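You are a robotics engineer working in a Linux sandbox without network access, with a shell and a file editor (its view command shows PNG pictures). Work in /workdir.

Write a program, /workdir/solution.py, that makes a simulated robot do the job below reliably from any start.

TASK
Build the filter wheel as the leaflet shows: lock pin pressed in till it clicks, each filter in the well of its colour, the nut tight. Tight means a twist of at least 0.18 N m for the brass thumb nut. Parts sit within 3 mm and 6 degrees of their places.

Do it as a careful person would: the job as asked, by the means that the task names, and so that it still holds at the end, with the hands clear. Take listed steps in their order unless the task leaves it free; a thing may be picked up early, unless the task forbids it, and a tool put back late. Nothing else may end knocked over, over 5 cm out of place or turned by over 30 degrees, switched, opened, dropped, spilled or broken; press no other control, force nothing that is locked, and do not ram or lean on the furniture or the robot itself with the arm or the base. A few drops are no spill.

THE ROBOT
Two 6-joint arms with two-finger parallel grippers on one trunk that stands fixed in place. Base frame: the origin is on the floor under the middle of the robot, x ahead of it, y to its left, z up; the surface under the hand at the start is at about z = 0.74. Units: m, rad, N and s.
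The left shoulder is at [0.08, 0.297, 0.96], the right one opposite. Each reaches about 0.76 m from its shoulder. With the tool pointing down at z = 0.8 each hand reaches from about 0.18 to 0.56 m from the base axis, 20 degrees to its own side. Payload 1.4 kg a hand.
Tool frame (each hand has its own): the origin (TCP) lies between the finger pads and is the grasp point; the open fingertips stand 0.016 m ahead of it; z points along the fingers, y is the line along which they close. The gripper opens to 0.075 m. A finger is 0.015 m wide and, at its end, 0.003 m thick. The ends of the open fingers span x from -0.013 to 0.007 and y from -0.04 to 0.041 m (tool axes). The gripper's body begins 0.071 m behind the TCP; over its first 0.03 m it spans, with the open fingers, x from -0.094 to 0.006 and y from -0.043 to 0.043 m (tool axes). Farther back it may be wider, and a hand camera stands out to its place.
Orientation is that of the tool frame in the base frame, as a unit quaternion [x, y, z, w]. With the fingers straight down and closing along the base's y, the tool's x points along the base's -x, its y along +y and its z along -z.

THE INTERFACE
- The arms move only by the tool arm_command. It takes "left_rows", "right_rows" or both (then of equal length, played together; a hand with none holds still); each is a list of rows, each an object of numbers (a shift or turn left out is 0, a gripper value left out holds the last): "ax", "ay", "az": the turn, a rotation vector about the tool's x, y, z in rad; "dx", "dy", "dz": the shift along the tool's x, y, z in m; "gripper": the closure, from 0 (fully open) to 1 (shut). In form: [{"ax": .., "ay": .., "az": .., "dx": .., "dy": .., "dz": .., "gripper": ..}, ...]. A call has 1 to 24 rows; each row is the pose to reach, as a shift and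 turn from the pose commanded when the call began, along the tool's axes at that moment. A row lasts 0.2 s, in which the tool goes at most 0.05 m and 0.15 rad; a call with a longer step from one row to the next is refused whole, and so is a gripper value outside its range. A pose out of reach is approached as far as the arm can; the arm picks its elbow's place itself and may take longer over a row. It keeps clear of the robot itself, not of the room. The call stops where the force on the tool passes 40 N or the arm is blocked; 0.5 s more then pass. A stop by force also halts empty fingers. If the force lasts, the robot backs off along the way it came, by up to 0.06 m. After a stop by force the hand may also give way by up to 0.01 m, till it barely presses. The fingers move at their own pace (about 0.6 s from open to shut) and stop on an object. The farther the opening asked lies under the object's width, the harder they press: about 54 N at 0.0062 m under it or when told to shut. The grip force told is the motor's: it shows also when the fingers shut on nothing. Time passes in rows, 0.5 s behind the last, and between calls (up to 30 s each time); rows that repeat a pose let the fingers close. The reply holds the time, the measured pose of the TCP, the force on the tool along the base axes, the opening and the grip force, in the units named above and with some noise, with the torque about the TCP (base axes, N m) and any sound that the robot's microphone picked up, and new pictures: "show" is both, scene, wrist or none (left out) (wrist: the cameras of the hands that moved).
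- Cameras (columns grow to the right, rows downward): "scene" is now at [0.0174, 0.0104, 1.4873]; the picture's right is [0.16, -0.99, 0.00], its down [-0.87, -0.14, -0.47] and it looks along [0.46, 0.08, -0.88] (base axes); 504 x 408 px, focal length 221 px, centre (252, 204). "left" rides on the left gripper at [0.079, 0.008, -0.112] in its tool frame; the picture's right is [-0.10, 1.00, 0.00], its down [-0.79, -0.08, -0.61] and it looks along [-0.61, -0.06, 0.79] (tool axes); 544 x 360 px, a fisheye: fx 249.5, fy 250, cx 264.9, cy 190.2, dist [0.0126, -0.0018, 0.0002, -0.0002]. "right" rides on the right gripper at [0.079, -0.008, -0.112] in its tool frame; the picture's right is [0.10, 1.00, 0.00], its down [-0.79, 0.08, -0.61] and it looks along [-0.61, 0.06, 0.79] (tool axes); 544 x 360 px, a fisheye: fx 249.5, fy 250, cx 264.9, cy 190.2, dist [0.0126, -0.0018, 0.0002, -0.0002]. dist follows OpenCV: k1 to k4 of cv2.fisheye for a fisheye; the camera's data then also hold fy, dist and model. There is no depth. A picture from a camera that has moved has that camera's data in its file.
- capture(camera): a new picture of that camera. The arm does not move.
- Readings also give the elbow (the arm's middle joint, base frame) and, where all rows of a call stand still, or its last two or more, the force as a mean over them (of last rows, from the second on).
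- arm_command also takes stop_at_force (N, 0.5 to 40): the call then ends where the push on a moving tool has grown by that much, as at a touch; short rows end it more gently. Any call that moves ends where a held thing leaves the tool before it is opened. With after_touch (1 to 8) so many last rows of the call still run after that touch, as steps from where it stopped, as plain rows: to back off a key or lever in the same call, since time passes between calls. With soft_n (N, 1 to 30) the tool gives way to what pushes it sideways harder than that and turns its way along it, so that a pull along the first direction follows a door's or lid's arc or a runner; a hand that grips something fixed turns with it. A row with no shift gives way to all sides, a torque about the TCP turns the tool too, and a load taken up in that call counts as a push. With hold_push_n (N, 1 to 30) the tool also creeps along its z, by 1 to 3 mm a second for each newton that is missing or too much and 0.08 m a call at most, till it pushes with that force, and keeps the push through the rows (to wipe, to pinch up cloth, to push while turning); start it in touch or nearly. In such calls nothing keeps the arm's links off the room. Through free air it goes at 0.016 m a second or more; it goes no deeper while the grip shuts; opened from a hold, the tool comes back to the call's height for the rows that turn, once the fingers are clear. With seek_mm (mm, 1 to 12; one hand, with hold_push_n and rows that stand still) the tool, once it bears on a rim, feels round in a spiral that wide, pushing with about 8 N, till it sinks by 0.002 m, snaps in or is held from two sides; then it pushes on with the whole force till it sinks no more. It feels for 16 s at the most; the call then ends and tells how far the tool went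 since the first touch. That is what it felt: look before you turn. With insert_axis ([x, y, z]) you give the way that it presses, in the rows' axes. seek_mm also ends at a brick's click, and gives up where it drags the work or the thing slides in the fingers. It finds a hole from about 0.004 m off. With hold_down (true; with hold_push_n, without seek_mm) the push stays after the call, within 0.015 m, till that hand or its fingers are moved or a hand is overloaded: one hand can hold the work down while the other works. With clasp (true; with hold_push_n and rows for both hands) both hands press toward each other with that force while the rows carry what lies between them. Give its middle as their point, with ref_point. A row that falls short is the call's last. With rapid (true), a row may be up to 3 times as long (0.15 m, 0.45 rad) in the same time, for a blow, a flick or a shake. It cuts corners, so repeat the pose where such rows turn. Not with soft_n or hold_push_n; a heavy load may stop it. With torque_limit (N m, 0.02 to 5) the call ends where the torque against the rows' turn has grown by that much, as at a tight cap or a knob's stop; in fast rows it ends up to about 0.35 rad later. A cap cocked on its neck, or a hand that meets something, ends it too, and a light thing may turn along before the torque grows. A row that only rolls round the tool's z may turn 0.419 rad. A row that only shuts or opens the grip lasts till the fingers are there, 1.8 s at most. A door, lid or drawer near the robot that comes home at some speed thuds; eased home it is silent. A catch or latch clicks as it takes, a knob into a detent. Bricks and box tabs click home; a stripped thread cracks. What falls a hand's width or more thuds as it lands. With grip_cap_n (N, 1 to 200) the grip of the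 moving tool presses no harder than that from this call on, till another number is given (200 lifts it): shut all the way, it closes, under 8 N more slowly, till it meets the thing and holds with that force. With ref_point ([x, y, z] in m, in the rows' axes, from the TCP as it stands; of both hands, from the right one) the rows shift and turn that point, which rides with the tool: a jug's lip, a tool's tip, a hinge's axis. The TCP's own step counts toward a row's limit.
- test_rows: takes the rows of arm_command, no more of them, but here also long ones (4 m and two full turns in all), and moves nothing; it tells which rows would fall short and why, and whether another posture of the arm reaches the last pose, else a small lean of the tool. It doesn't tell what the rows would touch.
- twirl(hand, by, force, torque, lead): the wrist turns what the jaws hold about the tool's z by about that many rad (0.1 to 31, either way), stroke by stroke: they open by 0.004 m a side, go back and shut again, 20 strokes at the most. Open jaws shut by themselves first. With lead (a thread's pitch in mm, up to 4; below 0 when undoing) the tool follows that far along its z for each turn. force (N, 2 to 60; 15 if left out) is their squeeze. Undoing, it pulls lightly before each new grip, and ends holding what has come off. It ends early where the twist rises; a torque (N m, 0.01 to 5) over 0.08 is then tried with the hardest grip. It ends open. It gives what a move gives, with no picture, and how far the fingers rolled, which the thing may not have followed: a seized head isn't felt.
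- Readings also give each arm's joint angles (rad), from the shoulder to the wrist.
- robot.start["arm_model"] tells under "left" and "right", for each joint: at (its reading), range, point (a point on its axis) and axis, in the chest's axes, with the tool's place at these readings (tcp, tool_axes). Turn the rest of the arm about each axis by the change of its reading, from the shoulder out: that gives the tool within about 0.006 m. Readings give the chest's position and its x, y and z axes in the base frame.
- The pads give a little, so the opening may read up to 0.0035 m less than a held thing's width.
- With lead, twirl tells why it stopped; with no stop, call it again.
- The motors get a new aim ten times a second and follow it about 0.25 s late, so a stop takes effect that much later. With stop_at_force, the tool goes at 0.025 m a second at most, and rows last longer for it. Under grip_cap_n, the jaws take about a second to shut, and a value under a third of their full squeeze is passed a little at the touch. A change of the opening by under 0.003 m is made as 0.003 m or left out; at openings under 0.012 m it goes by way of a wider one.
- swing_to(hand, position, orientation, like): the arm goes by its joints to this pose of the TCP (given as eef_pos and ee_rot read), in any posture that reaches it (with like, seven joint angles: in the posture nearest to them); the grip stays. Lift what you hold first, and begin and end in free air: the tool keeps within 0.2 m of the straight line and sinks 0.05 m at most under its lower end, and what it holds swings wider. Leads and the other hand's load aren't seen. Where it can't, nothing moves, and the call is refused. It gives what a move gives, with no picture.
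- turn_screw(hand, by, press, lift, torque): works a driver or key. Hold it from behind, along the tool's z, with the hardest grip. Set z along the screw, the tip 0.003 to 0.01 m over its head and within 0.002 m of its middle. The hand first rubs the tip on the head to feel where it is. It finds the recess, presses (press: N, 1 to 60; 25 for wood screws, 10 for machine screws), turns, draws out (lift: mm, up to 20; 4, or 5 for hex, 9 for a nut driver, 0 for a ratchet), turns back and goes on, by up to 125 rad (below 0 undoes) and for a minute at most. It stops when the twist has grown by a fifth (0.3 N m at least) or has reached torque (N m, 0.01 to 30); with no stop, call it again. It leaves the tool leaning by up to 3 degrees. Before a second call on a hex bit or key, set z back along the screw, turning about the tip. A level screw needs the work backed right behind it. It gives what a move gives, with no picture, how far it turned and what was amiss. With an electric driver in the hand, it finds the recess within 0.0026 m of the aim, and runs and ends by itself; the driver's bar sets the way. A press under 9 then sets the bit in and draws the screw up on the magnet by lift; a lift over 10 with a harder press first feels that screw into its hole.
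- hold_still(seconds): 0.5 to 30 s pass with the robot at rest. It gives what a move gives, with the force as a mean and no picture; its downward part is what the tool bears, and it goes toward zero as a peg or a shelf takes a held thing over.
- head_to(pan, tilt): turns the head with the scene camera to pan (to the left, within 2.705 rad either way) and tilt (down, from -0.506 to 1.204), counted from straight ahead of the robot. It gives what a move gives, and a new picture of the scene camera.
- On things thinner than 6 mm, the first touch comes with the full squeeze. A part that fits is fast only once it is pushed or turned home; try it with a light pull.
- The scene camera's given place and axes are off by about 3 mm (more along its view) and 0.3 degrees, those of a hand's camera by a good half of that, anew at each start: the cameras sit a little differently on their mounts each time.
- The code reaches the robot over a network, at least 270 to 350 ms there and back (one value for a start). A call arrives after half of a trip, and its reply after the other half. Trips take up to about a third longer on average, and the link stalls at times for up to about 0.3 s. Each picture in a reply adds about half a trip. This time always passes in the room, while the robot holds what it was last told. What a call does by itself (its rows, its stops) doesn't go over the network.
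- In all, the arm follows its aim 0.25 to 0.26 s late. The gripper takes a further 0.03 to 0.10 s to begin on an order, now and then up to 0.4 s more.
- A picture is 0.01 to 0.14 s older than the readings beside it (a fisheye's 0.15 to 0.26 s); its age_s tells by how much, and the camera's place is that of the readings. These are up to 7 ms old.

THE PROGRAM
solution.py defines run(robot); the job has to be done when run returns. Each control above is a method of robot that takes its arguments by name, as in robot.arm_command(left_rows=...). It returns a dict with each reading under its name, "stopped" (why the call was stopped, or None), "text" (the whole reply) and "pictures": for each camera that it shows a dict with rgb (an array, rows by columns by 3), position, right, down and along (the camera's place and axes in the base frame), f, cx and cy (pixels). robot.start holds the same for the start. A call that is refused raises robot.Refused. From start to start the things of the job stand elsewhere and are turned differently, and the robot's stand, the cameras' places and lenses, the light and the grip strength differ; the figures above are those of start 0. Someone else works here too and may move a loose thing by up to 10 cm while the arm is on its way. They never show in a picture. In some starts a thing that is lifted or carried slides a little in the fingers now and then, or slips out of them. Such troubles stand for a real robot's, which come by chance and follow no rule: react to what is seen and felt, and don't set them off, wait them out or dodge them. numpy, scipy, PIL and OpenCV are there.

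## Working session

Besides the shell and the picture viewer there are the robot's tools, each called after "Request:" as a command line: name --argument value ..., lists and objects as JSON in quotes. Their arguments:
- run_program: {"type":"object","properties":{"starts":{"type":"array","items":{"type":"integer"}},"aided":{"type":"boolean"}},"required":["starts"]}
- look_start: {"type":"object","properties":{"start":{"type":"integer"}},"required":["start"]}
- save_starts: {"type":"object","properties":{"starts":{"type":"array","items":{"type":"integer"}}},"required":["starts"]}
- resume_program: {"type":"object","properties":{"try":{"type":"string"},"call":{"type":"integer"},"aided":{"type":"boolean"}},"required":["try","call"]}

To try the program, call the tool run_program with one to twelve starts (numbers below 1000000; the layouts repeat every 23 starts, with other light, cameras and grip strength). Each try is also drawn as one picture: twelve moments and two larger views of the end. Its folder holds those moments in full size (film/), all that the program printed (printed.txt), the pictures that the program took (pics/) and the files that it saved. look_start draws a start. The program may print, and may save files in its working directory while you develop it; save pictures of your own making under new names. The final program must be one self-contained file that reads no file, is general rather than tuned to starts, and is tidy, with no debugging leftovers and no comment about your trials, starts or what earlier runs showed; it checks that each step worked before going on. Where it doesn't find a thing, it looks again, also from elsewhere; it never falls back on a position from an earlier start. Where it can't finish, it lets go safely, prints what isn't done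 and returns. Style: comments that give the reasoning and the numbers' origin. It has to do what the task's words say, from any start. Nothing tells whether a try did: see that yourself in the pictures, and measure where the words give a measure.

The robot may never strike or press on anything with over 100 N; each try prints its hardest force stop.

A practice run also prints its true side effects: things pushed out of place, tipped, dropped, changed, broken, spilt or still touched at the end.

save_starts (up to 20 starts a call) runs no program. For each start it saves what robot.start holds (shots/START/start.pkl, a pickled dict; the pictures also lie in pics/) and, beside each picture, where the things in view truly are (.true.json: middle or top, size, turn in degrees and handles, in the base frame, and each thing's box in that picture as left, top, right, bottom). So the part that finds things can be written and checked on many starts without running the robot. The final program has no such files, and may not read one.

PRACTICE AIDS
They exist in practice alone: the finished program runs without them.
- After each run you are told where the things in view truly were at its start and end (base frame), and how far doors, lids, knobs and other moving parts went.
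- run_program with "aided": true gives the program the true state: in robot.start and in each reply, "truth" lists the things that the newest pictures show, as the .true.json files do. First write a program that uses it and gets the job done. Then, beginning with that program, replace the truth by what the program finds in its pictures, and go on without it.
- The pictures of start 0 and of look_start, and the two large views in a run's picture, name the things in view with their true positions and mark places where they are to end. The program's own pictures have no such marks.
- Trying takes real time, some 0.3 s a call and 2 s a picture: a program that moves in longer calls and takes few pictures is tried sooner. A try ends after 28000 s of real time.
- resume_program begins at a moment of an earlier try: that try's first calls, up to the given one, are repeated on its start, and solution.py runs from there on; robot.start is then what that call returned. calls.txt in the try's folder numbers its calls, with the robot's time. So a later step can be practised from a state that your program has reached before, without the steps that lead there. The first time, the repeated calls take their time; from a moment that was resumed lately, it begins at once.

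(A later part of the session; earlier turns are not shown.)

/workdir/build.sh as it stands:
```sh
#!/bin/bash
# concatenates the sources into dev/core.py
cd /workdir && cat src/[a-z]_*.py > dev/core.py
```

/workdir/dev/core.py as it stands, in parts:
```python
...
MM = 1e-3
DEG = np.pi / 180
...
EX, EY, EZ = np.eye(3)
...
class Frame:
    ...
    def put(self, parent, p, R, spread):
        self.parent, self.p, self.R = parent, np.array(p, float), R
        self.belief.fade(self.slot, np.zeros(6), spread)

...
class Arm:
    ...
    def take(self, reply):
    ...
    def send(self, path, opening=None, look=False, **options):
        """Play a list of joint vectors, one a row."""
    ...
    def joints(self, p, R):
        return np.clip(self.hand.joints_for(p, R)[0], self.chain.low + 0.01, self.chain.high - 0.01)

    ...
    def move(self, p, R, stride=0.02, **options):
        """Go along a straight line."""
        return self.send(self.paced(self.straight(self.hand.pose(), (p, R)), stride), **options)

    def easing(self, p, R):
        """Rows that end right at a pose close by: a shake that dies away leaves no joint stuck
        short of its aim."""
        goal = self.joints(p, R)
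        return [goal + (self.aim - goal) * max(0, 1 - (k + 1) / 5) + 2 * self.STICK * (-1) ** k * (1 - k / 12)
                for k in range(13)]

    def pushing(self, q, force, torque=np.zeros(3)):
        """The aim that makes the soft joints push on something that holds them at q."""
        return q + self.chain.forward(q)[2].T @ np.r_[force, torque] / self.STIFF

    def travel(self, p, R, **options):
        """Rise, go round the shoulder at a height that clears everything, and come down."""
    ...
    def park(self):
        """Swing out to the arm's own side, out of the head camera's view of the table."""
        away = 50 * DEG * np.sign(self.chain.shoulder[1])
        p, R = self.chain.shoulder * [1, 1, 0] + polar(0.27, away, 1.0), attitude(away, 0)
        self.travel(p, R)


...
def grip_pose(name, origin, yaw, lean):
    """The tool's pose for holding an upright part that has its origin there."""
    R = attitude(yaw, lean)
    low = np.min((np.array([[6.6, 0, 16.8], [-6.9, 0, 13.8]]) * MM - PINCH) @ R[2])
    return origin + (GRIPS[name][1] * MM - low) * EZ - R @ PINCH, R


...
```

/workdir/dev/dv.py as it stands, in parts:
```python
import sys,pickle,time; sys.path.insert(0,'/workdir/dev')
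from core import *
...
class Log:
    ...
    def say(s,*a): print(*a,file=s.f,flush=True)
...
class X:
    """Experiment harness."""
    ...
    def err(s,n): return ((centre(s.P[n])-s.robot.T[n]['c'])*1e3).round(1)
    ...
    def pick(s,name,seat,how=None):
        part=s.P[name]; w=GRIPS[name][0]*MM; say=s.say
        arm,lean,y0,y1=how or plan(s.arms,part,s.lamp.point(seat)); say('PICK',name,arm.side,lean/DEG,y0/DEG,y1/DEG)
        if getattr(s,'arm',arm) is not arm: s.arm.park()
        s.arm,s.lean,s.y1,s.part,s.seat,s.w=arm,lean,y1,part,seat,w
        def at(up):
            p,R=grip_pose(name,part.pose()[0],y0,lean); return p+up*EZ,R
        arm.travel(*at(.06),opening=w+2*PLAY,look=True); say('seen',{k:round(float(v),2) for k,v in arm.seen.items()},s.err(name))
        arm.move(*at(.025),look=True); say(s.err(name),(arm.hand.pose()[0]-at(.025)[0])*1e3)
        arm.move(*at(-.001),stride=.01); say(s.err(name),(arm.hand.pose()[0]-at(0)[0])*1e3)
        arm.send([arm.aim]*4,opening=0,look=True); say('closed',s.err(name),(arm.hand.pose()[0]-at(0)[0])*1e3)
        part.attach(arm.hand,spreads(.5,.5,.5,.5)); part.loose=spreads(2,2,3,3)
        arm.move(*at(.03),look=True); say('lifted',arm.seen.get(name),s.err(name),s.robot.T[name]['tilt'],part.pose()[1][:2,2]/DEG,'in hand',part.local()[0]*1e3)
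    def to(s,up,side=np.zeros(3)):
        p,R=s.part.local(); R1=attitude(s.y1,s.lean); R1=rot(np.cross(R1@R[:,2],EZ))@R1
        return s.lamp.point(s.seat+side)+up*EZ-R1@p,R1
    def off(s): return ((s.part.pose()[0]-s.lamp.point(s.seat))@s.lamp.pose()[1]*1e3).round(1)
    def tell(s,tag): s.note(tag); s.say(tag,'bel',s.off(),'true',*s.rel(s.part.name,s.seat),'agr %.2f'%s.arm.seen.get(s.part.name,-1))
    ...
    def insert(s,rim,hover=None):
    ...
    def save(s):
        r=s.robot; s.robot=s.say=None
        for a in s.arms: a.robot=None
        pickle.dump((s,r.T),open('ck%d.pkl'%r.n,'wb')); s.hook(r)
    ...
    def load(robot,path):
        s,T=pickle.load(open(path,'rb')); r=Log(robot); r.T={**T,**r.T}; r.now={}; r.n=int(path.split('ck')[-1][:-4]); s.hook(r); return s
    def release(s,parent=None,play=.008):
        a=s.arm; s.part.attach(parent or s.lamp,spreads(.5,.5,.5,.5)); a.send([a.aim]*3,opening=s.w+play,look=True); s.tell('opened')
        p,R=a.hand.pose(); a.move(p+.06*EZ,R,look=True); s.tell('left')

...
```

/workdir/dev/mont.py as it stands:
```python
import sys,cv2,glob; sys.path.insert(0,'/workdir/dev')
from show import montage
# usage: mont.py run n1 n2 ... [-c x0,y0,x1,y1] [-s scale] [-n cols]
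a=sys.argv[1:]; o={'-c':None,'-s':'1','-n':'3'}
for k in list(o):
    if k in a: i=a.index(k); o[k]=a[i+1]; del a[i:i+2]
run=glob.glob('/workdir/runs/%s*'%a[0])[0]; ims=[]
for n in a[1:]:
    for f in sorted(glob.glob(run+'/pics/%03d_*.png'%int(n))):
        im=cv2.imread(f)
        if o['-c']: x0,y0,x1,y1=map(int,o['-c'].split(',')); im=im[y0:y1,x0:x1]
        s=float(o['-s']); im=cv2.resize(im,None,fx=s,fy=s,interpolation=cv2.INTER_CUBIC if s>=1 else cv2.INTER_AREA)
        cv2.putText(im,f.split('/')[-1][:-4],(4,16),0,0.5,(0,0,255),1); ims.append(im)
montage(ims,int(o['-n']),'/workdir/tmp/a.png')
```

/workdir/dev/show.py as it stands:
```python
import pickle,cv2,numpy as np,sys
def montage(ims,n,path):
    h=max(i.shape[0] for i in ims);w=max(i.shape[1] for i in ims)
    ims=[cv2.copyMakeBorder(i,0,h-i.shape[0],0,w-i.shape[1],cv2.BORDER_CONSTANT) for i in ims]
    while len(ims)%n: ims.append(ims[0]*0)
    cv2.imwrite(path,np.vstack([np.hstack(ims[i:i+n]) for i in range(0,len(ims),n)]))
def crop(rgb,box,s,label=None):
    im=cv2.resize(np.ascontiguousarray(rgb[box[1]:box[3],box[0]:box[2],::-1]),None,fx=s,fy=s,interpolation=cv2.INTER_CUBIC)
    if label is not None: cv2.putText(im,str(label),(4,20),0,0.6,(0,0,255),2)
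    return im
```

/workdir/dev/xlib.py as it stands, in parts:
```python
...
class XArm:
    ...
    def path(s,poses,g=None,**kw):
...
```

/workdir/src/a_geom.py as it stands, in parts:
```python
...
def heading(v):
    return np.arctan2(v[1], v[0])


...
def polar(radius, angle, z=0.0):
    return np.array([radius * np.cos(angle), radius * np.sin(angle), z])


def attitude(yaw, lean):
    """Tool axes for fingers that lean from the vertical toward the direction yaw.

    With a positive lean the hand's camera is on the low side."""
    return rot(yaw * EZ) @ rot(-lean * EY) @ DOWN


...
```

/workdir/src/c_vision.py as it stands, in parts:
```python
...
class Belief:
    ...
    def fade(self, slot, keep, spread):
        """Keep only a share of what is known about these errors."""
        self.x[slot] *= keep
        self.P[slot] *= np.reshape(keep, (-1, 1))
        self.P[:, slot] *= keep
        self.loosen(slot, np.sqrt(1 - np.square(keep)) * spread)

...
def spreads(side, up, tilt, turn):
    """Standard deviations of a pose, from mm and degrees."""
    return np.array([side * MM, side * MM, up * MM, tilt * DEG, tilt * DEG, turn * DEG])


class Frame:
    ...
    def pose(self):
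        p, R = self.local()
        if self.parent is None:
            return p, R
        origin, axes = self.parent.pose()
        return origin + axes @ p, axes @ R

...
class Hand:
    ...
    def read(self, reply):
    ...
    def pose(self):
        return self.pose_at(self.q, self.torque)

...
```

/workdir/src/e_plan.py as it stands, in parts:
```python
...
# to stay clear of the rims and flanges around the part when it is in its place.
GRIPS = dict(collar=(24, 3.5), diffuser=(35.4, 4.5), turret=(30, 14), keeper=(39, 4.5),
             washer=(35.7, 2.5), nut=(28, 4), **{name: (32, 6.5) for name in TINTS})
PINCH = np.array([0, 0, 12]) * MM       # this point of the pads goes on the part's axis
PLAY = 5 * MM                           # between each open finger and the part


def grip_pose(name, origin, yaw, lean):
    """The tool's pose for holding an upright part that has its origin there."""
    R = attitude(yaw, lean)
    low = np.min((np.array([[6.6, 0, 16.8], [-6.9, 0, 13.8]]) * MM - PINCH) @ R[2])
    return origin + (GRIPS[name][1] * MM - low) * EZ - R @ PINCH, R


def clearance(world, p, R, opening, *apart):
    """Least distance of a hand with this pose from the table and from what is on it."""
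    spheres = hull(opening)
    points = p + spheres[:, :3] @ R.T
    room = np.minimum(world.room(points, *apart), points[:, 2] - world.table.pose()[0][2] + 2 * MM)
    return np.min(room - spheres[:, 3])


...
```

View /workdir/tmp/a.png

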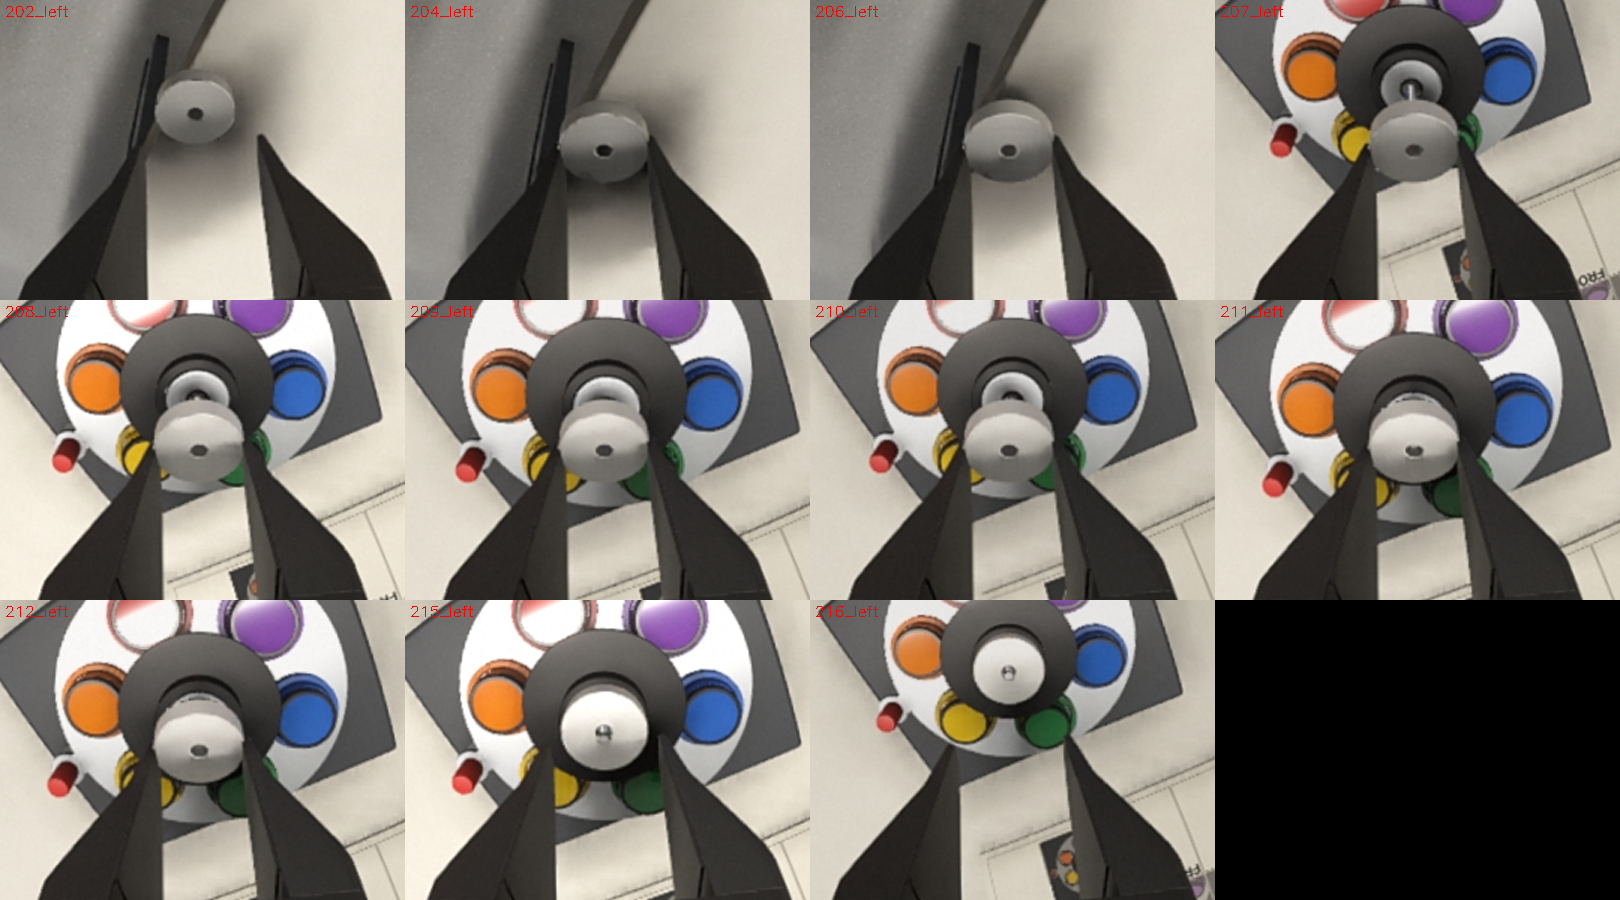

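```bash
cd /workdir && python - <<'EOF'
s=open('dev/dv.py').read()
s=s.replace("arm.move(*at(-.001),stride=.01); say(","arm.send(arm.easing(*at(0))); say(")
open('dev/dv.py','w').write(s)
EOF
cat > solution.py <<'EOF'
import sys; sys.path.insert(0,'/workdir/dev')
from ex import *
@guarded
def run(robot):
    x=X.load(robot,'/workdir/runs/018_start0/ck171.pkl'); say=x.say
    x.P['washer'].put(x.lamp,87*MM*EZ,np.eye(3),spreads(.5,.5,.2,0))
    x.pick('nut',97*MM*EZ); a=x.arm
    a.travel(*x.to(.025),look=True); x.tell('hover')
    a.send([a.pushing(q,.6*EZ) for q in a.easing(*x.to(.017))],look=True); x.tell('low')
    rows=[a.pushing(q,.6*EZ) for q in a.easing(*x.to(.008))]; end=a.pushing(a.joints(*x.to(.003)),-2*EZ)
    a.send(rows+[rows[-1]+(end-rows[-1])*f for f in(.2,.4,.6,.8,1)],look=True); x.tell('try'); x.save()
    a.send([a.pushing(a.hand.q,-5*EZ)]*2,look=True); x.tell('5N')
    a.send([a.hand.q.copy()]); x.release(); x.save()
    a.park(); a=x.arm=x.arms[0]; o=x.part.pose()[0]; y=heading(o-a.chain.shoulder)
    a.travel(*grip_pose('nut',o+.025*EZ,y,0),opening=.038,look=True); x.tell('left hover')
    a.send(a.easing(*grip_pose('nut',x.part.pose()[0],y,0)),look=True); x.tell('around'); x.save()
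    for k in range(3):
        r=x.robot.twirl(hand='left',by=6.28,force=15,torque=.06,lead=1); say(r['text']); a.take(r); a.aim=a.hand.q.copy(); a.send([a.aim],look=True); x.tell('twirl')
EOF
```

```text
(no output)
```

Request:
resume_program --try "018_start0" --call 171 --aided true

```text
start 0: the program ran to its end; ended at 790 s after 23 calls; force stops 0; side effects: none; picture: runs/019_start0/film.png
truly, at the start (base frame, m): filter viewer lamp middle [0.46, 0.138, 0.792], turned -90.0 degrees; opal diffuser middle [0.389, 0.555, 0.746], turned -51.0 degrees; brass collar middle [0.34, 0.252, 0.747], turned -180.0 degrees; filter turret middle [0.523, 0.385, 0.757], turned 8.0 degrees; red filter cell middle [0.479, -0.048, 0.748], turned 124.0 degrees; orange filter cell middle [0.39, -0.056, 0.748], turned -25.0 degrees; yellow filter cell middle [0.419, -0.004, 0.748], turned 89.0 degrees; green filter cell middle [0.626, -0.212, 0.748], turned -44.0 degrees; blue filter cell middle [0.333, -0.029, 0.748], turned 163.0 degrees; purple filter cell middle [0.326, 0.14, 0.748], turned 173.0 degrees; keeper ring middle [0.46, -0.148, 0.747], turned 44.0 degrees; thick washer middle [0.304, -0.123, 0.745], turned -109.0 degrees; brass thumb nut middle [0.703, -0.15, 0.747], turned 90.0 degrees; lock pin middle [0.332, 0.202, 0.747], turned -86.0 degrees; pin holder middle [0.375, 0.475, 0.75], turned -90.0 degrees
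truly, at the end (base frame, m): filter viewer lamp middle [0.46, 0.138, 0.792], turned -90.0 degrees; opal diffuser middle [0.397, 0.606, 0.746], turned -51.0 degrees; filter turret middle [0.46, 0.13, 0.809], turned -90.0 degrees; red filter cell middle [0.407, 0.14, 0.804], turned 139.0 degrees; orange filter cell middle [0.433, 0.095, 0.804], turned -6.0 degrees; yellow filter cell middle [0.486, 0.095, 0.804], turned 103.0 degrees; green filter cell middle [0.512, 0.14, 0.804], turned -18.0 degrees; blue filter cell middle [0.486, 0.185, 0.804], turned -83.0 degrees; purple filter cell middle [0.434, 0.185, 0.804], turned 137.0 degrees; keeper ring middle [0.46, 0.139, 0.819], turned 71.0 degrees; thick washer middle [0.46, 0.14, 0.832], turned -120.0 degrees; brass thumb nut middle [0.699, -0.148, 0.747], turned 85.0 degrees; leaflet middle [0.742, 0.215, 0.873], turned -88.0 degrees; pin holder middle [0.375, 0.475, 0.75], turned -90.0 degrees
```

```bash
cd /workdir && ls runs | tail -1; ./L 019 -a | grep -v -E '^(right_|chest|head|left_el|left_j|left_ee_|right j|left j)'; ls runs/019*;  python dev/mont.py 019 $(ls runs/019*/pics | grep png | tail -12 | cut -c1-3) -c 130,60,400,260 -s 1.5 -n 4
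```

```text
019_start0
PICK nut right 50.0 13.075489897116904 47.75820630471428
  #172  left=15 t 523.5 F [1.9, 2.3, 2.0] open 0.0438 0.0  
  #173  right=24 t 529.2 F [0.6, -0.2, -0.1] open 0.0377 0.0  
seen {'nut': 0.78} [-2.2 -1.3  0. ]
  #174  right=4 t 531.1 F [-0.4, -0.7, 0.0] open 0.0377 0.0  
[-2.2 -1.3  0. ] [1.38 1.34 5.19]
  #175  right=13 t 534.8 F [0.0, 0.5, 0.7] open 0.0377 0.0  
[-2.2 -1.3  0. ] [0.54 0.23 0.94]
  #176  right=6 t 537.1 F [-0.2, 1.0, 0.9] open 0.0261 53.6  
closed [-2.2 -1.3 -1. ] [ 0.37 -0.08  0.53]
  #177  right=4 t 539.1 F [0.8, -0.5, -0.4] open 0.0 41.7 STOP stopped in row 4 (right hand): the held thing left the tool; the commanded pose is now the measured one stopped in row 4 (right hand): the held thing left th
lifted 0.26302093 [-3.  -4.2 16.1] 0 [1.28 0.35] in hand [ 9.9   0.19 20.01]
  #178  right=17 t 543.6 F [0.6, 1.2, -0.2] open 0.0 41.6  
hover bel [ 2.2 -0.1 20.4] true [288.  239.  -97.5] 0 175  agr 0.29
  #179  right=15 t 548.0 F [1.2, 0.3, -0.9] open 0.0 41.9  
low bel [-2.5  2.3 22.9] true [288.  239.  -97.5] 0 175  agr 0.36
  #180  right=20 t 553.3 F [-0.3, 0.3, 3.1] open 0.0 41.6  
try bel [ 4.2 -4.3 -1.5] true [288.  239.  -97.5] 0 175  agr 0.20
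  #181  right=4 t 555.4 F [0.0, 0.0, 4.3] open 0.0 41.6  
5N bel [ 6.6 -6.5 -4.8] true [288.  239.  -97.5] 0 175  agr 0.14
  #182  right=1 t 557.1 F [-2.3, -2.9, 1.2] open 0.0 41.8  
  #183  right=5 t 559.2 F [0.3, 0.3, 0.9] open 0.036 0.1  
opened bel [ 5.3 -6.7 -4. ] true [288.  239.  -97.5] 0 175  agr 0.00
  #184  right=6 t 561.7 F [-0.8, 0.0, -1.0] open 0.036 0.0  
left bel [ 5.3 -6.7 -4. ] true [288.  239.  -97.5] 0 175  agr 0.25
  #185  right=24 t 567.9 F [2.4, -1.9, 0.7] open 0.036 0.0  
  #186  right=1 t 569.1 F [2.8, -2.1, 1.1] open 0.036 0.1  
  #187  left=17 t 573.4 F [-0.9, 0.1, -0.1] open 0.038 0.0  
left hover bel [ 5.3 -6.7 -4. ] true [288.  239.  -97.5] 0 175  agr 0.42
  #188  left=15 t 577.8 F [-0.3, 0.6, 1.8] open 0.038 0.0  
around bel [ 5.3 -6.7 -4. ] true [288.  239.  -97.5] 0 175  agr 0.38
  #189 twirl by=6.28 force=15 torque=0.06 lead=1 t 626.2 F [1.1, -0.1, -0.4] open 0.0748 0.2 STOP the twist at the wrist rose to the torque asked for fingers rolled: 0.942 | strokes: 2 | stopped: the twist at the wrist r
t: 626.2
left_eef_pos: [0.4614, 0.139, 0.8558]
left_ft_force: [1.1, -0.1, -0.4]
left_mean force: [0.89, -0.25, -0.11]
left_ft_torque: [0.0, 0.02, -0.01]
left_opening: 0.0748
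left_finger_force: 0.2
fingers rolled: 0.942
strokes: 2
stopped: the twist at the wrist rose to the torque asked for
  #190  left=3 t 627.6 F [0.0, -0.1, -0.7] open 0.0748 0.1  
twirl bel [ 5.3 -6.7 -4. ] true [288.  239.  -97.5] 0 175  agr 0.41
  #191 twirl by=6.28 force=15 torque=0.06 lead=1 t 716.8 F [-1.9, 1.0, 0.2] open 0.0751 0.1 STOP the twist at the wrist rose to the torque asked for fingers rolled: 1.85 | strokes: 4 | stopped: the twist at the wrist ros
t: 716.8
left_eef_pos: [0.4609, 0.1394, 0.8585]
left_ft_force: [-1.9, 1.0, 0.2]
left_mean force: [-0.81, 0.45, -0.48]
left_ft_torque: [0.02, -0.05, 0.01]
left_opening: 0.0751
left_finger_force: 0.1
fingers rolled: 1.85
strokes: 4
stopped: the twist at the wrist rose to the torque asked for
  #192  left=3 t 718.2 F [-1.1, -0.2, -0.6] open 0.0751 0.1  
twirl bel [ 5.3 -6.7 -4. ] true [288.  239.  -97.5] 0 175  agr 0.34
  #193 twirl by=6.28 force=15 torque=0.06 lead=1 t 788.4 F [0.1, -0.3, 1.1] open 0.0751 0.0  fingers rolled: 0.855 | strokes: 2
t: 788.4
left_eef_pos: [0.4611, 0.1429, 0.852]
left_ft_force: [0.1, -0.3, 1.1]
left_mean force: [0.05, -0.3, -0.12]
left_ft_torque: [-0.02, 0.01, 0.05]
left_opening: 0.0751
left_finger_force: 0.0
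fingers rolled: 0.855
strokes: 2
  #194  left=3 t 789.9 F [-0.1, -0.2, 0.5] open 0.0751 0.1  
twirl bel [ 5.3 -6.7 -4. ] true [288.  239.  -97.5] 0 175  agr 0.39
calls.txt
ck180.pkl
ck184.pkl
ck188.pkl
film
film.png
log.txt
pics
printed.txt
rec.pkl
solution.py
```

View /workdir/tmp/a.png

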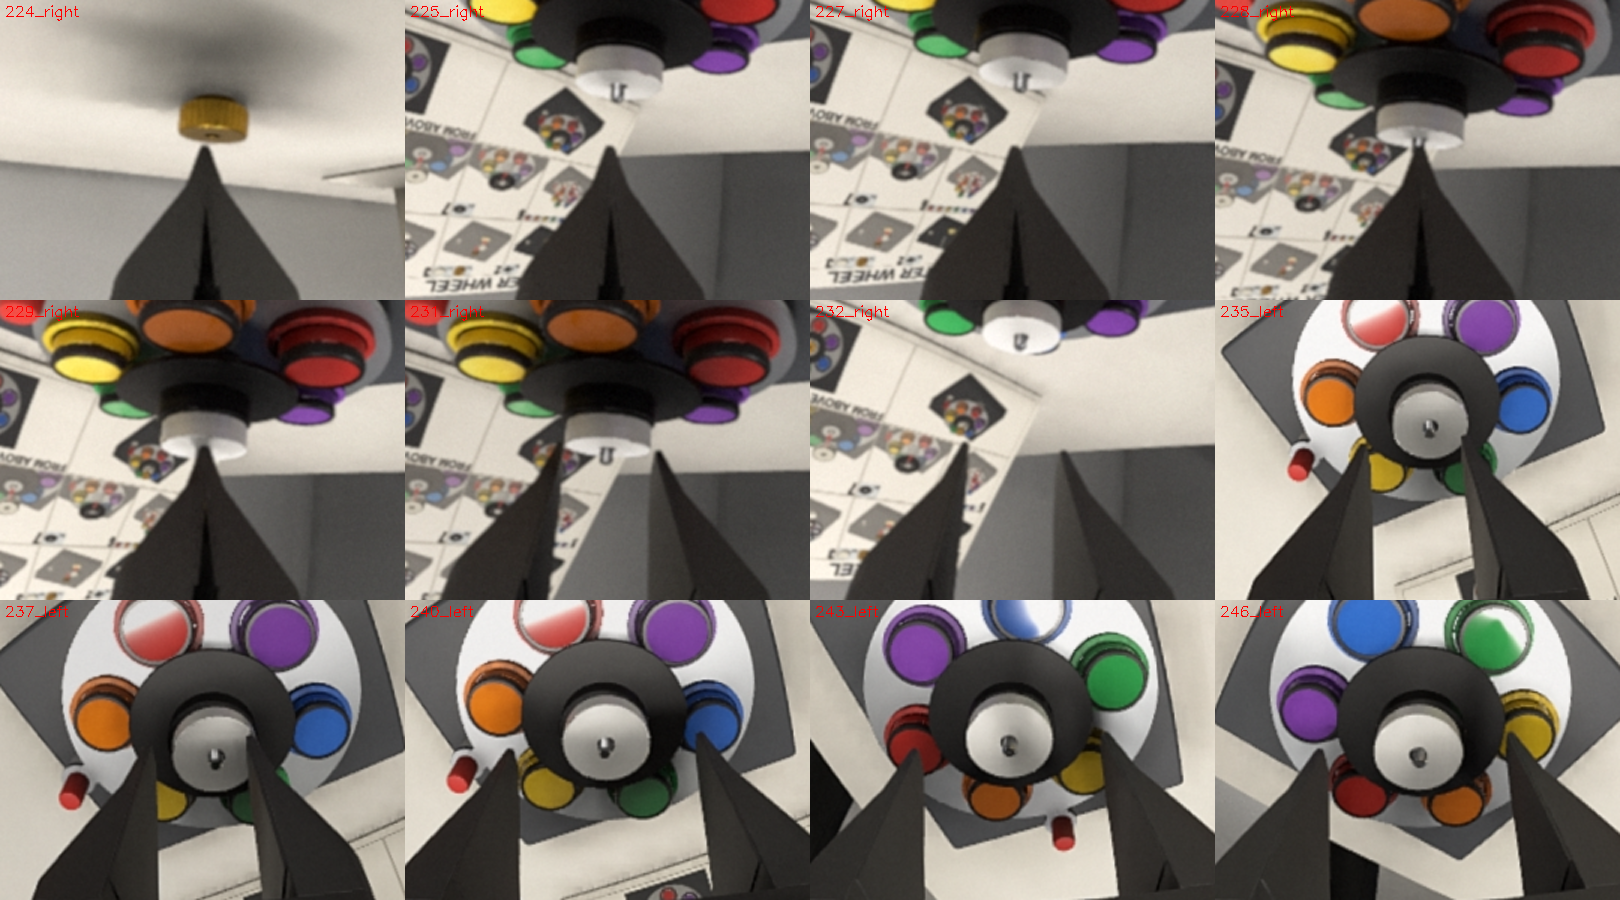

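```bash
cd /workdir && python - <<'EOF'
s=open('src/e_plan.py').read()
a=s.index("PINCH = "); b=s.index("def clearance")
s=s[:a]+'''PLAY = 5 * MM                           # between each open finger and the part
TIP = np.array([6.6, 0, 16.8]) * MM     # the corner of a finger that reaches farthest


def grip_pose(name, origin, yaw, lean):
    """The tool's pose for holding an upright part that has its origin there.

    The pads' tips are wedges. The part's axis goes where they overlap it most, also 2 mm off."""
    R, ahead = attitude(yaw, lean), np.interp(lean, (0, 50 * DEG), (5, -1.5))
    return origin + polar(-ahead, yaw, GRIPS[name][1]) * MM - R @ TIP, R


'''+s[b:]
s=s.replace("""GRIPS = dict(collar=(24, 3.5), diffuser=(35.4, 4.5), turret=(30, 14), keeper=(39, 4.5),
             washer=(35.7, 2.5), nut=(28, 4),""","""GRIPS = dict(collar=(24, 2), diffuser=(35.4, 4), turret=(30, 12), keeper=(39, 3.5),
             washer=(35.7, 1), nut=(28, 2),""").replace("(32, 6.5)","(32, 6)")
open('src/e_plan.py','w').write(s)
EOF
./build.sh
cat > solution.py <<'EOF'
import sys; sys.path.insert(0,'/workdir/dev')
from ex import *
@guarded
def run(robot):
    x=X.load(robot,'/workdir/runs/018_start0/ck171.pkl'); say=x.say
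    x.P['washer'].put(x.lamp,87*MM*EZ,np.eye(3),spreads(.5,.5,.2,0))
    x.pick('nut',97*MM*EZ); a=x.arm; assert a.hand.opening>.02
    a.travel(*x.to(.025),look=True); x.tell('hover')
    a.send([a.pushing(q,.6*EZ) for q in a.easing(*x.to(.017))],look=True); x.tell('low')
    rows=[a.pushing(q,.6*EZ) for q in a.easing(*x.to(.008))]; end=a.pushing(a.joints(*x.to(.003)),-2*EZ)
    a.send(rows+[rows[-1]+(end-rows[-1])*f for f in(.2,.4,.6,.8,1)],look=True); x.tell('try'); x.save()
    a.send([a.pushing(a.hand.q,-5*EZ)]*2,look=True); x.tell('5N')
    a.send([a.hand.q.copy()]); x.release(); x.save()
EOF
```

```text
(no output)
```

Request:
resume_program --try "018_start0" --call 171 --aided true

```text
start 0: the program ran to its end; ended at 542 s after 8 calls; force stops 0; side effects: none; picture: runs/020_start0/film.png
truly, at the start (base frame, m): filter viewer lamp middle [0.46, 0.138, 0.792], turned -90.0 degrees; opal diffuser middle [0.389, 0.555, 0.746], turned -51.0 degrees; brass collar middle [0.34, 0.252, 0.747], turned -180.0 degrees; filter turret middle [0.523, 0.385, 0.757], turned 8.0 degrees; red filter cell middle [0.479, -0.048, 0.748], turned 124.0 degrees; orange filter cell middle [0.39, -0.056, 0.748], turned -25.0 degrees; yellow filter cell middle [0.419, -0.004, 0.748], turned 89.0 degrees; green filter cell middle [0.626, -0.212, 0.748], turned -44.0 degrees; blue filter cell middle [0.333, -0.029, 0.748], turned 163.0 degrees; purple filter cell middle [0.326, 0.14, 0.748], turned 173.0 degrees; keeper ring middle [0.46, -0.148, 0.747], turned 44.0 degrees; thick washer middle [0.304, -0.123, 0.745], turned -109.0 degrees; brass thumb nut middle [0.703, -0.15, 0.747], turned 90.0 degrees; lock pin middle [0.332, 0.202, 0.747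], turned -86.0 degrees; pin holder middle [0.375, 0.475, 0.75], turned -90.0 degrees
truly, at the end (base frame, m): filter viewer lamp middle [0.46, 0.138, 0.792], turned -90.0 degrees; opal diffuser middle [0.397, 0.606, 0.746], turned -51.0 degrees; filter turret middle [0.46, 0.13, 0.809], turned -90.0 degrees; red filter cell middle [0.407, 0.14, 0.804], turned 139.0 degrees; orange filter cell middle [0.433, 0.095, 0.804], turned -6.0 degrees; yellow filter cell middle [0.486, 0.095, 0.804], turned 103.0 degrees; green filter cell middle [0.512, 0.14, 0.804], turned -18.0 degrees; blue filter cell middle [0.486, 0.185, 0.804], turned -83.0 degrees; purple filter cell middle [0.434, 0.185, 0.804], turned 137.0 degrees; keeper ring middle [0.46, 0.139, 0.819], turned 71.0 degrees; thick washer middle [0.46, 0.14, 0.832], turned -61.0 degrees; brass thumb nut middle [0.75, -0.181, 0.747], turned 49.0 degrees; lock pin middle [0.46, 0.052, 0.798], turned -146.0 degrees; pin holder middle [0.375, 0.475, 0.75], turned -90.0 degrees; leaflet middle [0.742, 0.215, 0.873], turned -88.0 degrees
EXC
```

```bash
cd /workdir && ls runs | tail -1; ./L 020 -a ; ls runs/020*;  python dev/mont.py 020 $(ls runs/020*/pics | grep png | tail -8 | cut -c1-3) -c 170,70,370,230 -s 2 -n 4
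```

```text
020_start0
PICK nut right 50.0 13.075489897116904 47.75820630471428
  #172  left=15 t 523.5 F [2.1, 2.2, 2.0] open 0.0438 0.0  
  #173  right=24 t 529.1 F [0.5, -0.2, 1.2] open 0.0377 0.0  
seen {'nut': 0.78} [-2.2 -1.3  0. ]
  #174  right=4 t 531.1 F [-0.6, -0.7, 0.1] open 0.0377 0.1  
[-2.2 -1.3  0. ] [1.11 0.16 4.83]
  #175  right=13 t 534.8 F [-0.4, 0.4, 0.6] open 0.0377 0.0  
[-2.2 -1.3  0. ] [0.02 0.34 0.29]
  #176  right=6 t 537.0 F [0.0, -0.8, -0.1] open 0.0264 54.1  
closed [-2.2 -1.3 -1. ] [-0.05 -0.39 -0.19]
  #177  right=4 t 539.0 F [0.3, 0.0, -0.7] open 0.0264 54.1  
lifted 0.7853441 [-0.9 -1.5  0.4] 2 [1.55 0.52] in hand [ 8.92  0.42 17.11]
  #178  right=17 t 540.9 F [2.2, 0.9, 0.7] open 0.0 42.1 STOP stopped in row 5 (right hand): the held thing left the tool; the commanded pose is now the measured one stopped in row 5 (right hand): the held thing left the
hover bel [265.4 228.1  30.9] true [321.  290.  -97.5] 180 139  agr 0.32
Traceback (most recent call last):
  File "/workdir/dev/dv.py", line 108, in run
    try: fn(robot)
         ~~^^^^^^^
  File "solution.py", line 9, in run
    a.send([a.pushing(q,.6*EZ) for q in a.easing(*x.to(.017))],look=True); x.tell('low')
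    ~~~~~~^^^^^^^^^^^^^^^^^^^^^^^^^^^^^^^^^^^^^^^^^^^^^^^^^^^^^^^^^^^^^^^
  File "/workdir/dev/core.py", line 950, in send
    reply = self.take(self.robot.arm_command(**{self.side + '_rows': rows}, **show, **options))
                      ~~~~~~~~~~~~~~~~~~~~~~^^^^^^^^^^^^^^^^^^^^^^^^^^^^^^^^^^^^^^^^^^^^^^^^^^
  File "/workdir/dev/dv.py", line 34, in call
    r=fn(**kw); s.n+=1
Refused: row 1 steps farther than a row can; nothing moved
calls.txt
film
film.png
log.txt
pics
printed.txt
rec.pkl
solution.py
```

View /workdir/tmp/a.png

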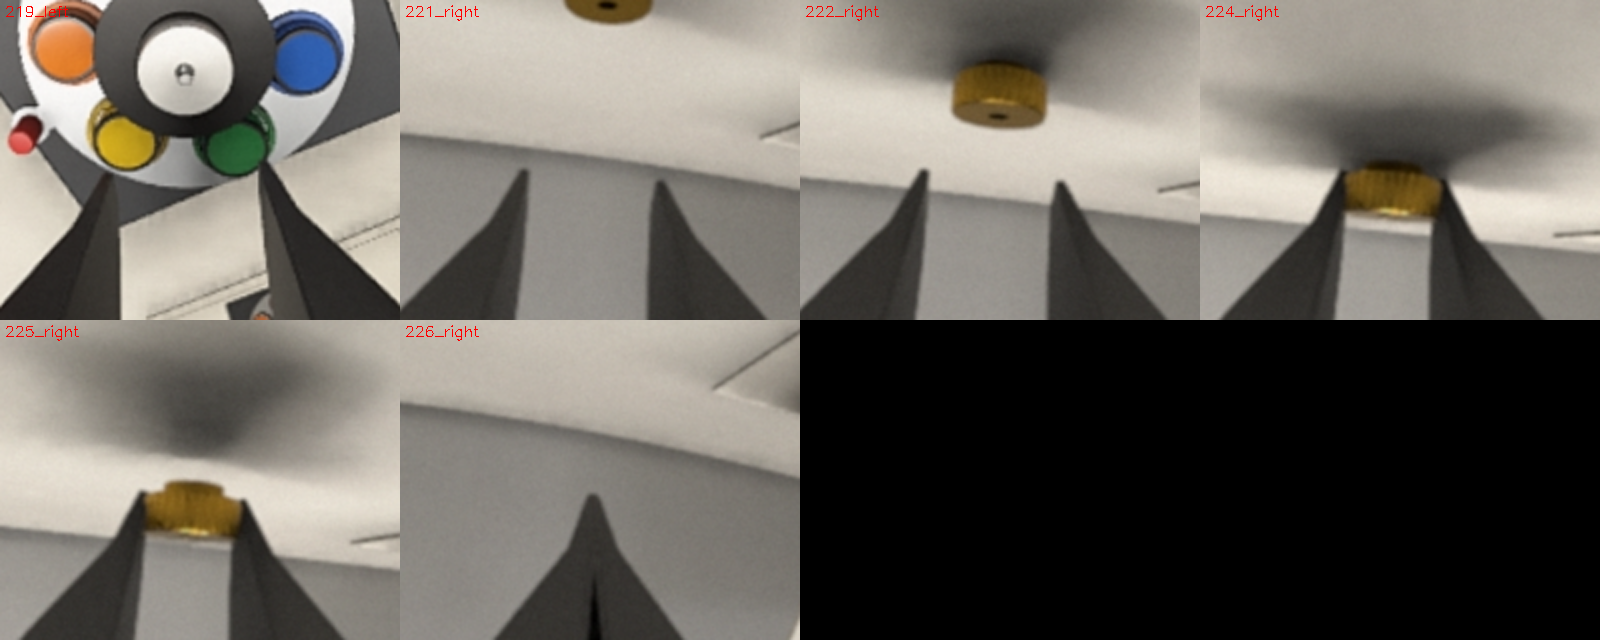

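```bash
cd /workdir && grep -A1 -E 'open 0.0[0-9]+ 5[0-9]' runs/018*/log.txt | grep -B1 closed | grep open | cut -c1-80; cat > solution.py <<'EOF'
import sys; sys.path.insert(0,'/workdir/dev')
from ex import *
@guarded
def run(robot):
    x=X.load(robot,'/workdir/runs/018_start0/ck171.pkl'); say=x.say
    x.arm.park(); a=x.arm=x.arms[1]; y=13*DEG; part=x.P['nut']
    for deeper,low,op in((2.4,0,0),(5,0,0),(2.4,0,.0255),(0,0,0)):
        def at(up): p,R=grip_pose('nut',part.pose()[0],y,50*DEG); return p+(up-low*MM)*EZ+polar(deeper*MM,y),R
        if deeper==2.4 and op==0: a.travel(*at(.04),opening=.04,look=True)
        else: x.W.lay(part,x.robot.T['nut']['c'],0); a.move(*at(.025),opening=.04,look=True)
        a.move(*at(.02),look=True); a.send(a.easing(*at(0))); a.send([a.aim]*4,opening=op,look=True); say('==',deeper,low,op,x.err('nut'),a.hand.opening,a.reply['right_finger_force'])
        part.known=False; a.move(*at(.012))
        for k in range(4):
            a.send([a.aim]*(1+3*k),look=True); p,R=a.hand.pose(); say('  in hand',((x.robot.T['nut']['c']-p)@R*1e3).round(1),x.robot.T['nut']['tilt'],x.robot.T['nut']['yaw'],a.hand.opening)
            if a.hand.opening<.01: break
        a.move(*at(.0)); a.send([a.aim]*3,opening=.04); part.known=True; a.move(*at(.025),look=True)
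EOF
```

```text
  #79  left=6 t 241.3 F [0.4, 0.3, 0.7] open 0.0304 53.7  
  #90  left=6 t 273.6 F [-1.5, 0.6, 0.1] open 0.0302 53.5  
  #103  right=6 t 313.3 F [-0.8, -1.4, 1.3] open 0.031 54.3  
  #116  left=6 t 356.1 F [-0.8, 1.3, -0.4] open 0.0302 54.1  
  #127  left=6 t 388.0 F [-1.0, 0.9, 0.6] open 0.0304 54.1  
  #138  left=6 t 419.7 F [0.4, 0.1, 1.4] open 0.0304 54.2  
  #149  left=6 t 452.1 F [-0.2, 0.7, 0.4] open 0.0386 54.2  
  #161  left=6 t 487.8 F [0.2, -0.2, 0.9] open 0.0339 54.4  
```

Request:
resume_program --try "018_start0" --call 171 --aided true

```text
start 0: the program ran to its end; ended at 630 s after 50 calls; force stops 0; side effects: none; picture: runs/021_start0/film.png
truly, at the start (base frame, m): filter viewer lamp middle [0.46, 0.138, 0.792], turned -90.0 degrees; opal diffuser middle [0.389, 0.555, 0.746], turned -51.0 degrees; brass collar middle [0.34, 0.252, 0.747], turned -180.0 degrees; filter turret middle [0.523, 0.385, 0.757], turned 8.0 degrees; red filter cell middle [0.479, -0.048, 0.748], turned 124.0 degrees; orange filter cell middle [0.39, -0.056, 0.748], turned -25.0 degrees; yellow filter cell middle [0.419, -0.004, 0.748], turned 89.0 degrees; green filter cell middle [0.626, -0.212, 0.748], turned -44.0 degrees; blue filter cell middle [0.333, -0.029, 0.748], turned 163.0 degrees; purple filter cell middle [0.326, 0.14, 0.748], turned 173.0 degrees; keeper ring middle [0.46, -0.148, 0.747], turned 44.0 degrees; thick washer middle [0.304, -0.123, 0.745], turned -109.0 degrees; brass thumb nut middle [0.703, -0.15, 0.747], turned 90.0 degrees; lock pin middle [0.332, 0.202, 0.747], turned -86.0 degrees; pin holder middle [0.375, 0.475, 0.75], turned -90.0 degrees
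truly, at the end (base frame, m): filter viewer lamp middle [0.46, 0.138, 0.792], turned -90.0 degrees; opal diffuser middle [0.397, 0.606, 0.746], turned -51.0 degrees; filter turret middle [0.46, 0.13, 0.809], turned -90.0 degrees; red filter cell middle [0.407, 0.14, 0.804], turned 139.0 degrees; orange filter cell middle [0.433, 0.095, 0.804], turned -6.0 degrees; yellow filter cell middle [0.486, 0.095, 0.804], turned 103.0 degrees; green filter cell middle [0.512, 0.14, 0.804], turned -18.0 degrees; blue filter cell middle [0.486, 0.185, 0.804], turned -83.0 degrees; purple filter cell middle [0.434, 0.185, 0.804], turned 137.0 degrees; keeper ring middle [0.46, 0.139, 0.819], turned 71.0 degrees; thick washer middle [0.46, 0.14, 0.832], turned -61.0 degrees; brass thumb nut middle [0.695, -0.151, 0.747], turned 88.0 degrees; lock pin middle [0.46, 0.052, 0.798], turned -146.0 degrees; pin holder middle [0.375, 0.475, 0.75], turned -90.0 degrees; leaflet middle [0.742, 0.215, 0.873], turned -88.0 degrees
```

```bash
cd /workdir && ./L 021
```

```text
== 2.4 0 0 [-2.2 -1.3 -1. ] 0.0264 54.1
  in hand [ 3.5  1.  12.1] 1 90.0 0.0264
  in hand [ 3.6  1.  12.1] 1 90.0 0.0264
  in hand [ 3.6  1.  12.3] 1 90.0 0.0264
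  in hand [ 3.6  1.1 12.3] 1 90.0 0.0264
== 5 0 0 [-3.7 -1.5 -0.6] 0.0264 54.3
  in hand [ 4.9  0.3 11.5] 1 90.0 0.0264
  in hand [ 4.9  0.3 11.6] 1 90.0 0.0264
  in hand [ 4.9  0.3 11.6] 1 90.0 0.0264
  in hand [ 5.   0.3 11.7] 1 90.0 0.0264
== 2.4 0 0.0255 [-2.9 -1.4 -0.5] 0.0267 8.6
  in hand [ 6.7  1.7 13.9] 1 89.0 0.0267
  in hand [ 6.7  1.7 13.9] 1 89.0 0.0267
  in hand [ 6.6  1.6 14. ] 1 89.0 0.0267
  in hand [ 6.5  1.7 14.1] 1 89.0 0.0267
== 0 0 0 [-2.4 -1.8 -0.5] 0.0264 54.1
  in hand [ 0.7  1.7 13.5] 1 89.0 0.0264
  in hand [ 0.8  1.7 13.6] 1 89.0 0.0264
  in hand [ 0.8  1.7 13.6] 1 89.0 0.0264
  in hand [ 0.8  1.7 13.7] 1 89.0 0.0264
```

```bash
cd /workdir
cat > solution.py <<'EOF'
import sys; sys.path.insert(0,'/workdir/dev')
from ex import *
@guarded
def run(robot):
    x=X.load(robot,'/workdir/runs/018_start0/ck171.pkl'); say=x.say
    x.P['washer'].put(x.lamp,87*MM*EZ,np.eye(3),spreads(.5,.5,.2,0)); x.P['nut'].p+=[.003,.001,0]
    x.W.belief.fade(x.P['nut'].slot,np.zeros(6),spreads(.01,.01,.01,.01)); x.P['nut'].p[:2]=[.704,-.15]
    for k in range(3):
        x.pick('nut',97*MM*EZ); a=x.arm
        if a.hand.opening>.02: a.travel(*x.to(.025),look=True); x.tell('hover')
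        if a.hand.opening>.02: break
        x.W.lay(x.part,x.robot.T['nut']['c'],0); a.park(); x.robot.head_to(pan=.15,tilt=1); x.W.lay(x.part,x.robot.T['nut']['c'],0); say(x.robot.T['nut'])
    a.send([a.pushing(q,.6*EZ) for q in a.easing(*x.to(.017))],look=True); x.tell('low')
    rows=[a.pushing(q,.6*EZ) for q in a.easing(*x.to(.008))]; end=a.pushing(a.joints(*x.to(.003)),-2*EZ)
    a.send(rows+[rows[-1]+(end-rows[-1])*f for f in(.2,.4,.6,.8,1)],look=True); x.tell('try'); x.save()
    a.send([a.pushing(a.hand.q,-5*EZ)]*2,look=True); x.tell('5N')
    a.send([a.hand.q.copy()]); x.release(); x.save()
EOF
```

```text
(no output)
```

Request:
resume_program --try "018_start0" --call 171 --aided true

```text
start 0: the program ran to its end; ended at 562 s after 13 calls; force stops 0; side effects: none; picture: runs/022_start0/film.png
truly, at the start (base frame, m): filter viewer lamp middle [0.46, 0.138, 0.792], turned -90.0 degrees; opal diffuser middle [0.389, 0.555, 0.746], turned -51.0 degrees; brass collar middle [0.34, 0.252, 0.747], turned -180.0 degrees; filter turret middle [0.523, 0.385, 0.757], turned 8.0 degrees; red filter cell middle [0.479, -0.048, 0.748], turned 124.0 degrees; orange filter cell middle [0.39, -0.056, 0.748], turned -25.0 degrees; yellow filter cell middle [0.419, -0.004, 0.748], turned 89.0 degrees; green filter cell middle [0.626, -0.212, 0.748], turned -44.0 degrees; blue filter cell middle [0.333, -0.029, 0.748], turned 163.0 degrees; purple filter cell middle [0.326, 0.14, 0.748], turned 173.0 degrees; keeper ring middle [0.46, -0.148, 0.747], turned 44.0 degrees; thick washer middle [0.304, -0.123, 0.745], turned -109.0 degrees; brass thumb nut middle [0.703, -0.15, 0.747], turned 90.0 degrees; lock pin middle [0.332,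 0.202, 0.747], turned -86.0 degrees; pin holder middle [0.375, 0.475, 0.75], turned -90.0 degrees
truly, at the end (base frame, m): filter viewer lamp middle [0.46, 0.138, 0.792], turned -90.0 degrees; opal diffuser middle [0.397, 0.606, 0.746], turned -51.0 degrees; filter turret middle [0.46, 0.13, 0.809], turned -90.0 degrees; red filter cell middle [0.407, 0.14, 0.804], turned 139.0 degrees; orange filter cell middle [0.433, 0.095, 0.804], turned -6.0 degrees; yellow filter cell middle [0.486, 0.095, 0.804], turned 103.0 degrees; green filter cell middle [0.512, 0.14, 0.804], turned -18.0 degrees; blue filter cell middle [0.486, 0.185, 0.804], turned -83.0 degrees; purple filter cell middle [0.434, 0.185, 0.804], turned 137.0 degrees; keeper ring middle [0.46, 0.14, 0.819], turned 71.0 degrees; thick washer middle [0.46, 0.14, 0.832], turned -61.0 degrees; brass thumb nut middle [0.46, 0.14, 0.85], turned 122.0 degrees; lock pin middle [0.46, 0.052, 0.798], turned -146.0 degrees; pin holder middle [0.375, 0.475, 0.75], turned -90.0 degrees; leaflet middle [0.742, 0.215, 0.873], turned -88.0 degrees
```

```bash
cd /workdir && ./L 022 -a; ls runs/022*
```

```text
PICK nut right 50.0 13.119624169236019 47.75820630471428
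  #172  left=15 t 523.5 F [1.2, 1.3, 1.1] open 0.0438 0.0  
  #173  right=24 t 529.2 F [0.1, -0.4, 1.2] open 0.0377 0.0  
seen {'nut': 0.76} [ 1.  -0.   0.4]
  #174  right=4 t 531.1 F [0.1, -0.6, -0.1] open 0.0377 0.0  
[ 1.  -0.   0.4] [2.46 2.29 4.83]
  #175  right=13 t 534.8 F [-0.8, 0.3, 0.7] open 0.0377 0.0  
[ 1.  -0.   0.4] [0.07 0.21 0.13]
  #176  right=6 t 537.1 F [0.0, -0.8, 0.0] open 0.0264 54.1  
closed [ 1.  -0.  -0.6] [-0.12 -0.32 -0.14]
  #177  right=4 t 539.0 F [0.0, -0.1, -0.7] open 0.0264 54.1  
lifted 0.79686457 [2.  0.5 1.1] 2 [1.94 0.65] in hand [ 8.5  -0.09 17.11]
  #178  right=17 t 543.5 F [0.2, 1.8, -0.8] open 0.0261 53.9  
hover bel [ 3.8 -3.6 13.3] true [ 4.  -3.  10.5] 1 -147  agr 0.69
  #179  right=15 t 547.9 F [0.3, 0.2, 0.0] open 0.0261 53.8  
low bel [-0.2  0.6 17. ] true [ 0.   1.  13.5] 0 -147  agr 0.70
  #180  right=20 t 553.4 F [0.6, -1.9, 5.1] open 0.0261 54.0  
try bel [-0.1  0.4 10. ] true [0.  0.  6.5] 5 -148  agr 0.65
  #181  right=4 t 555.6 F [-0.1, -1.4, 4.8] open 0.0261 53.9  
5N bel [0.1 0.4 9.9] true [0.  0.  6.5] 5 -148  agr 0.65
  #182  right=1 t 557.2 F [-2.8, -3.1, 2.0] open 0.0261 53.8  
  #183  right=5 t 559.3 F [1.0, 0.1, 0.7] open 0.0362 0.1  
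opened bel [-0.2  0.   8.8] true [0.  0.  5.5] 0 -148  agr 0.62
  #184  right=6 t 561.9 F [0.1, -0.3, 0.5] open 0.0362 0.1  
left bel [ 0.4 -0.5  8.8] true [0.  0.  5.5] 0 -148  agr 0.71
calls.txt
ck180.pkl
ck184.pkl
film
film.png
log.txt
pics
printed.txt
rec.pkl
solution.py
```

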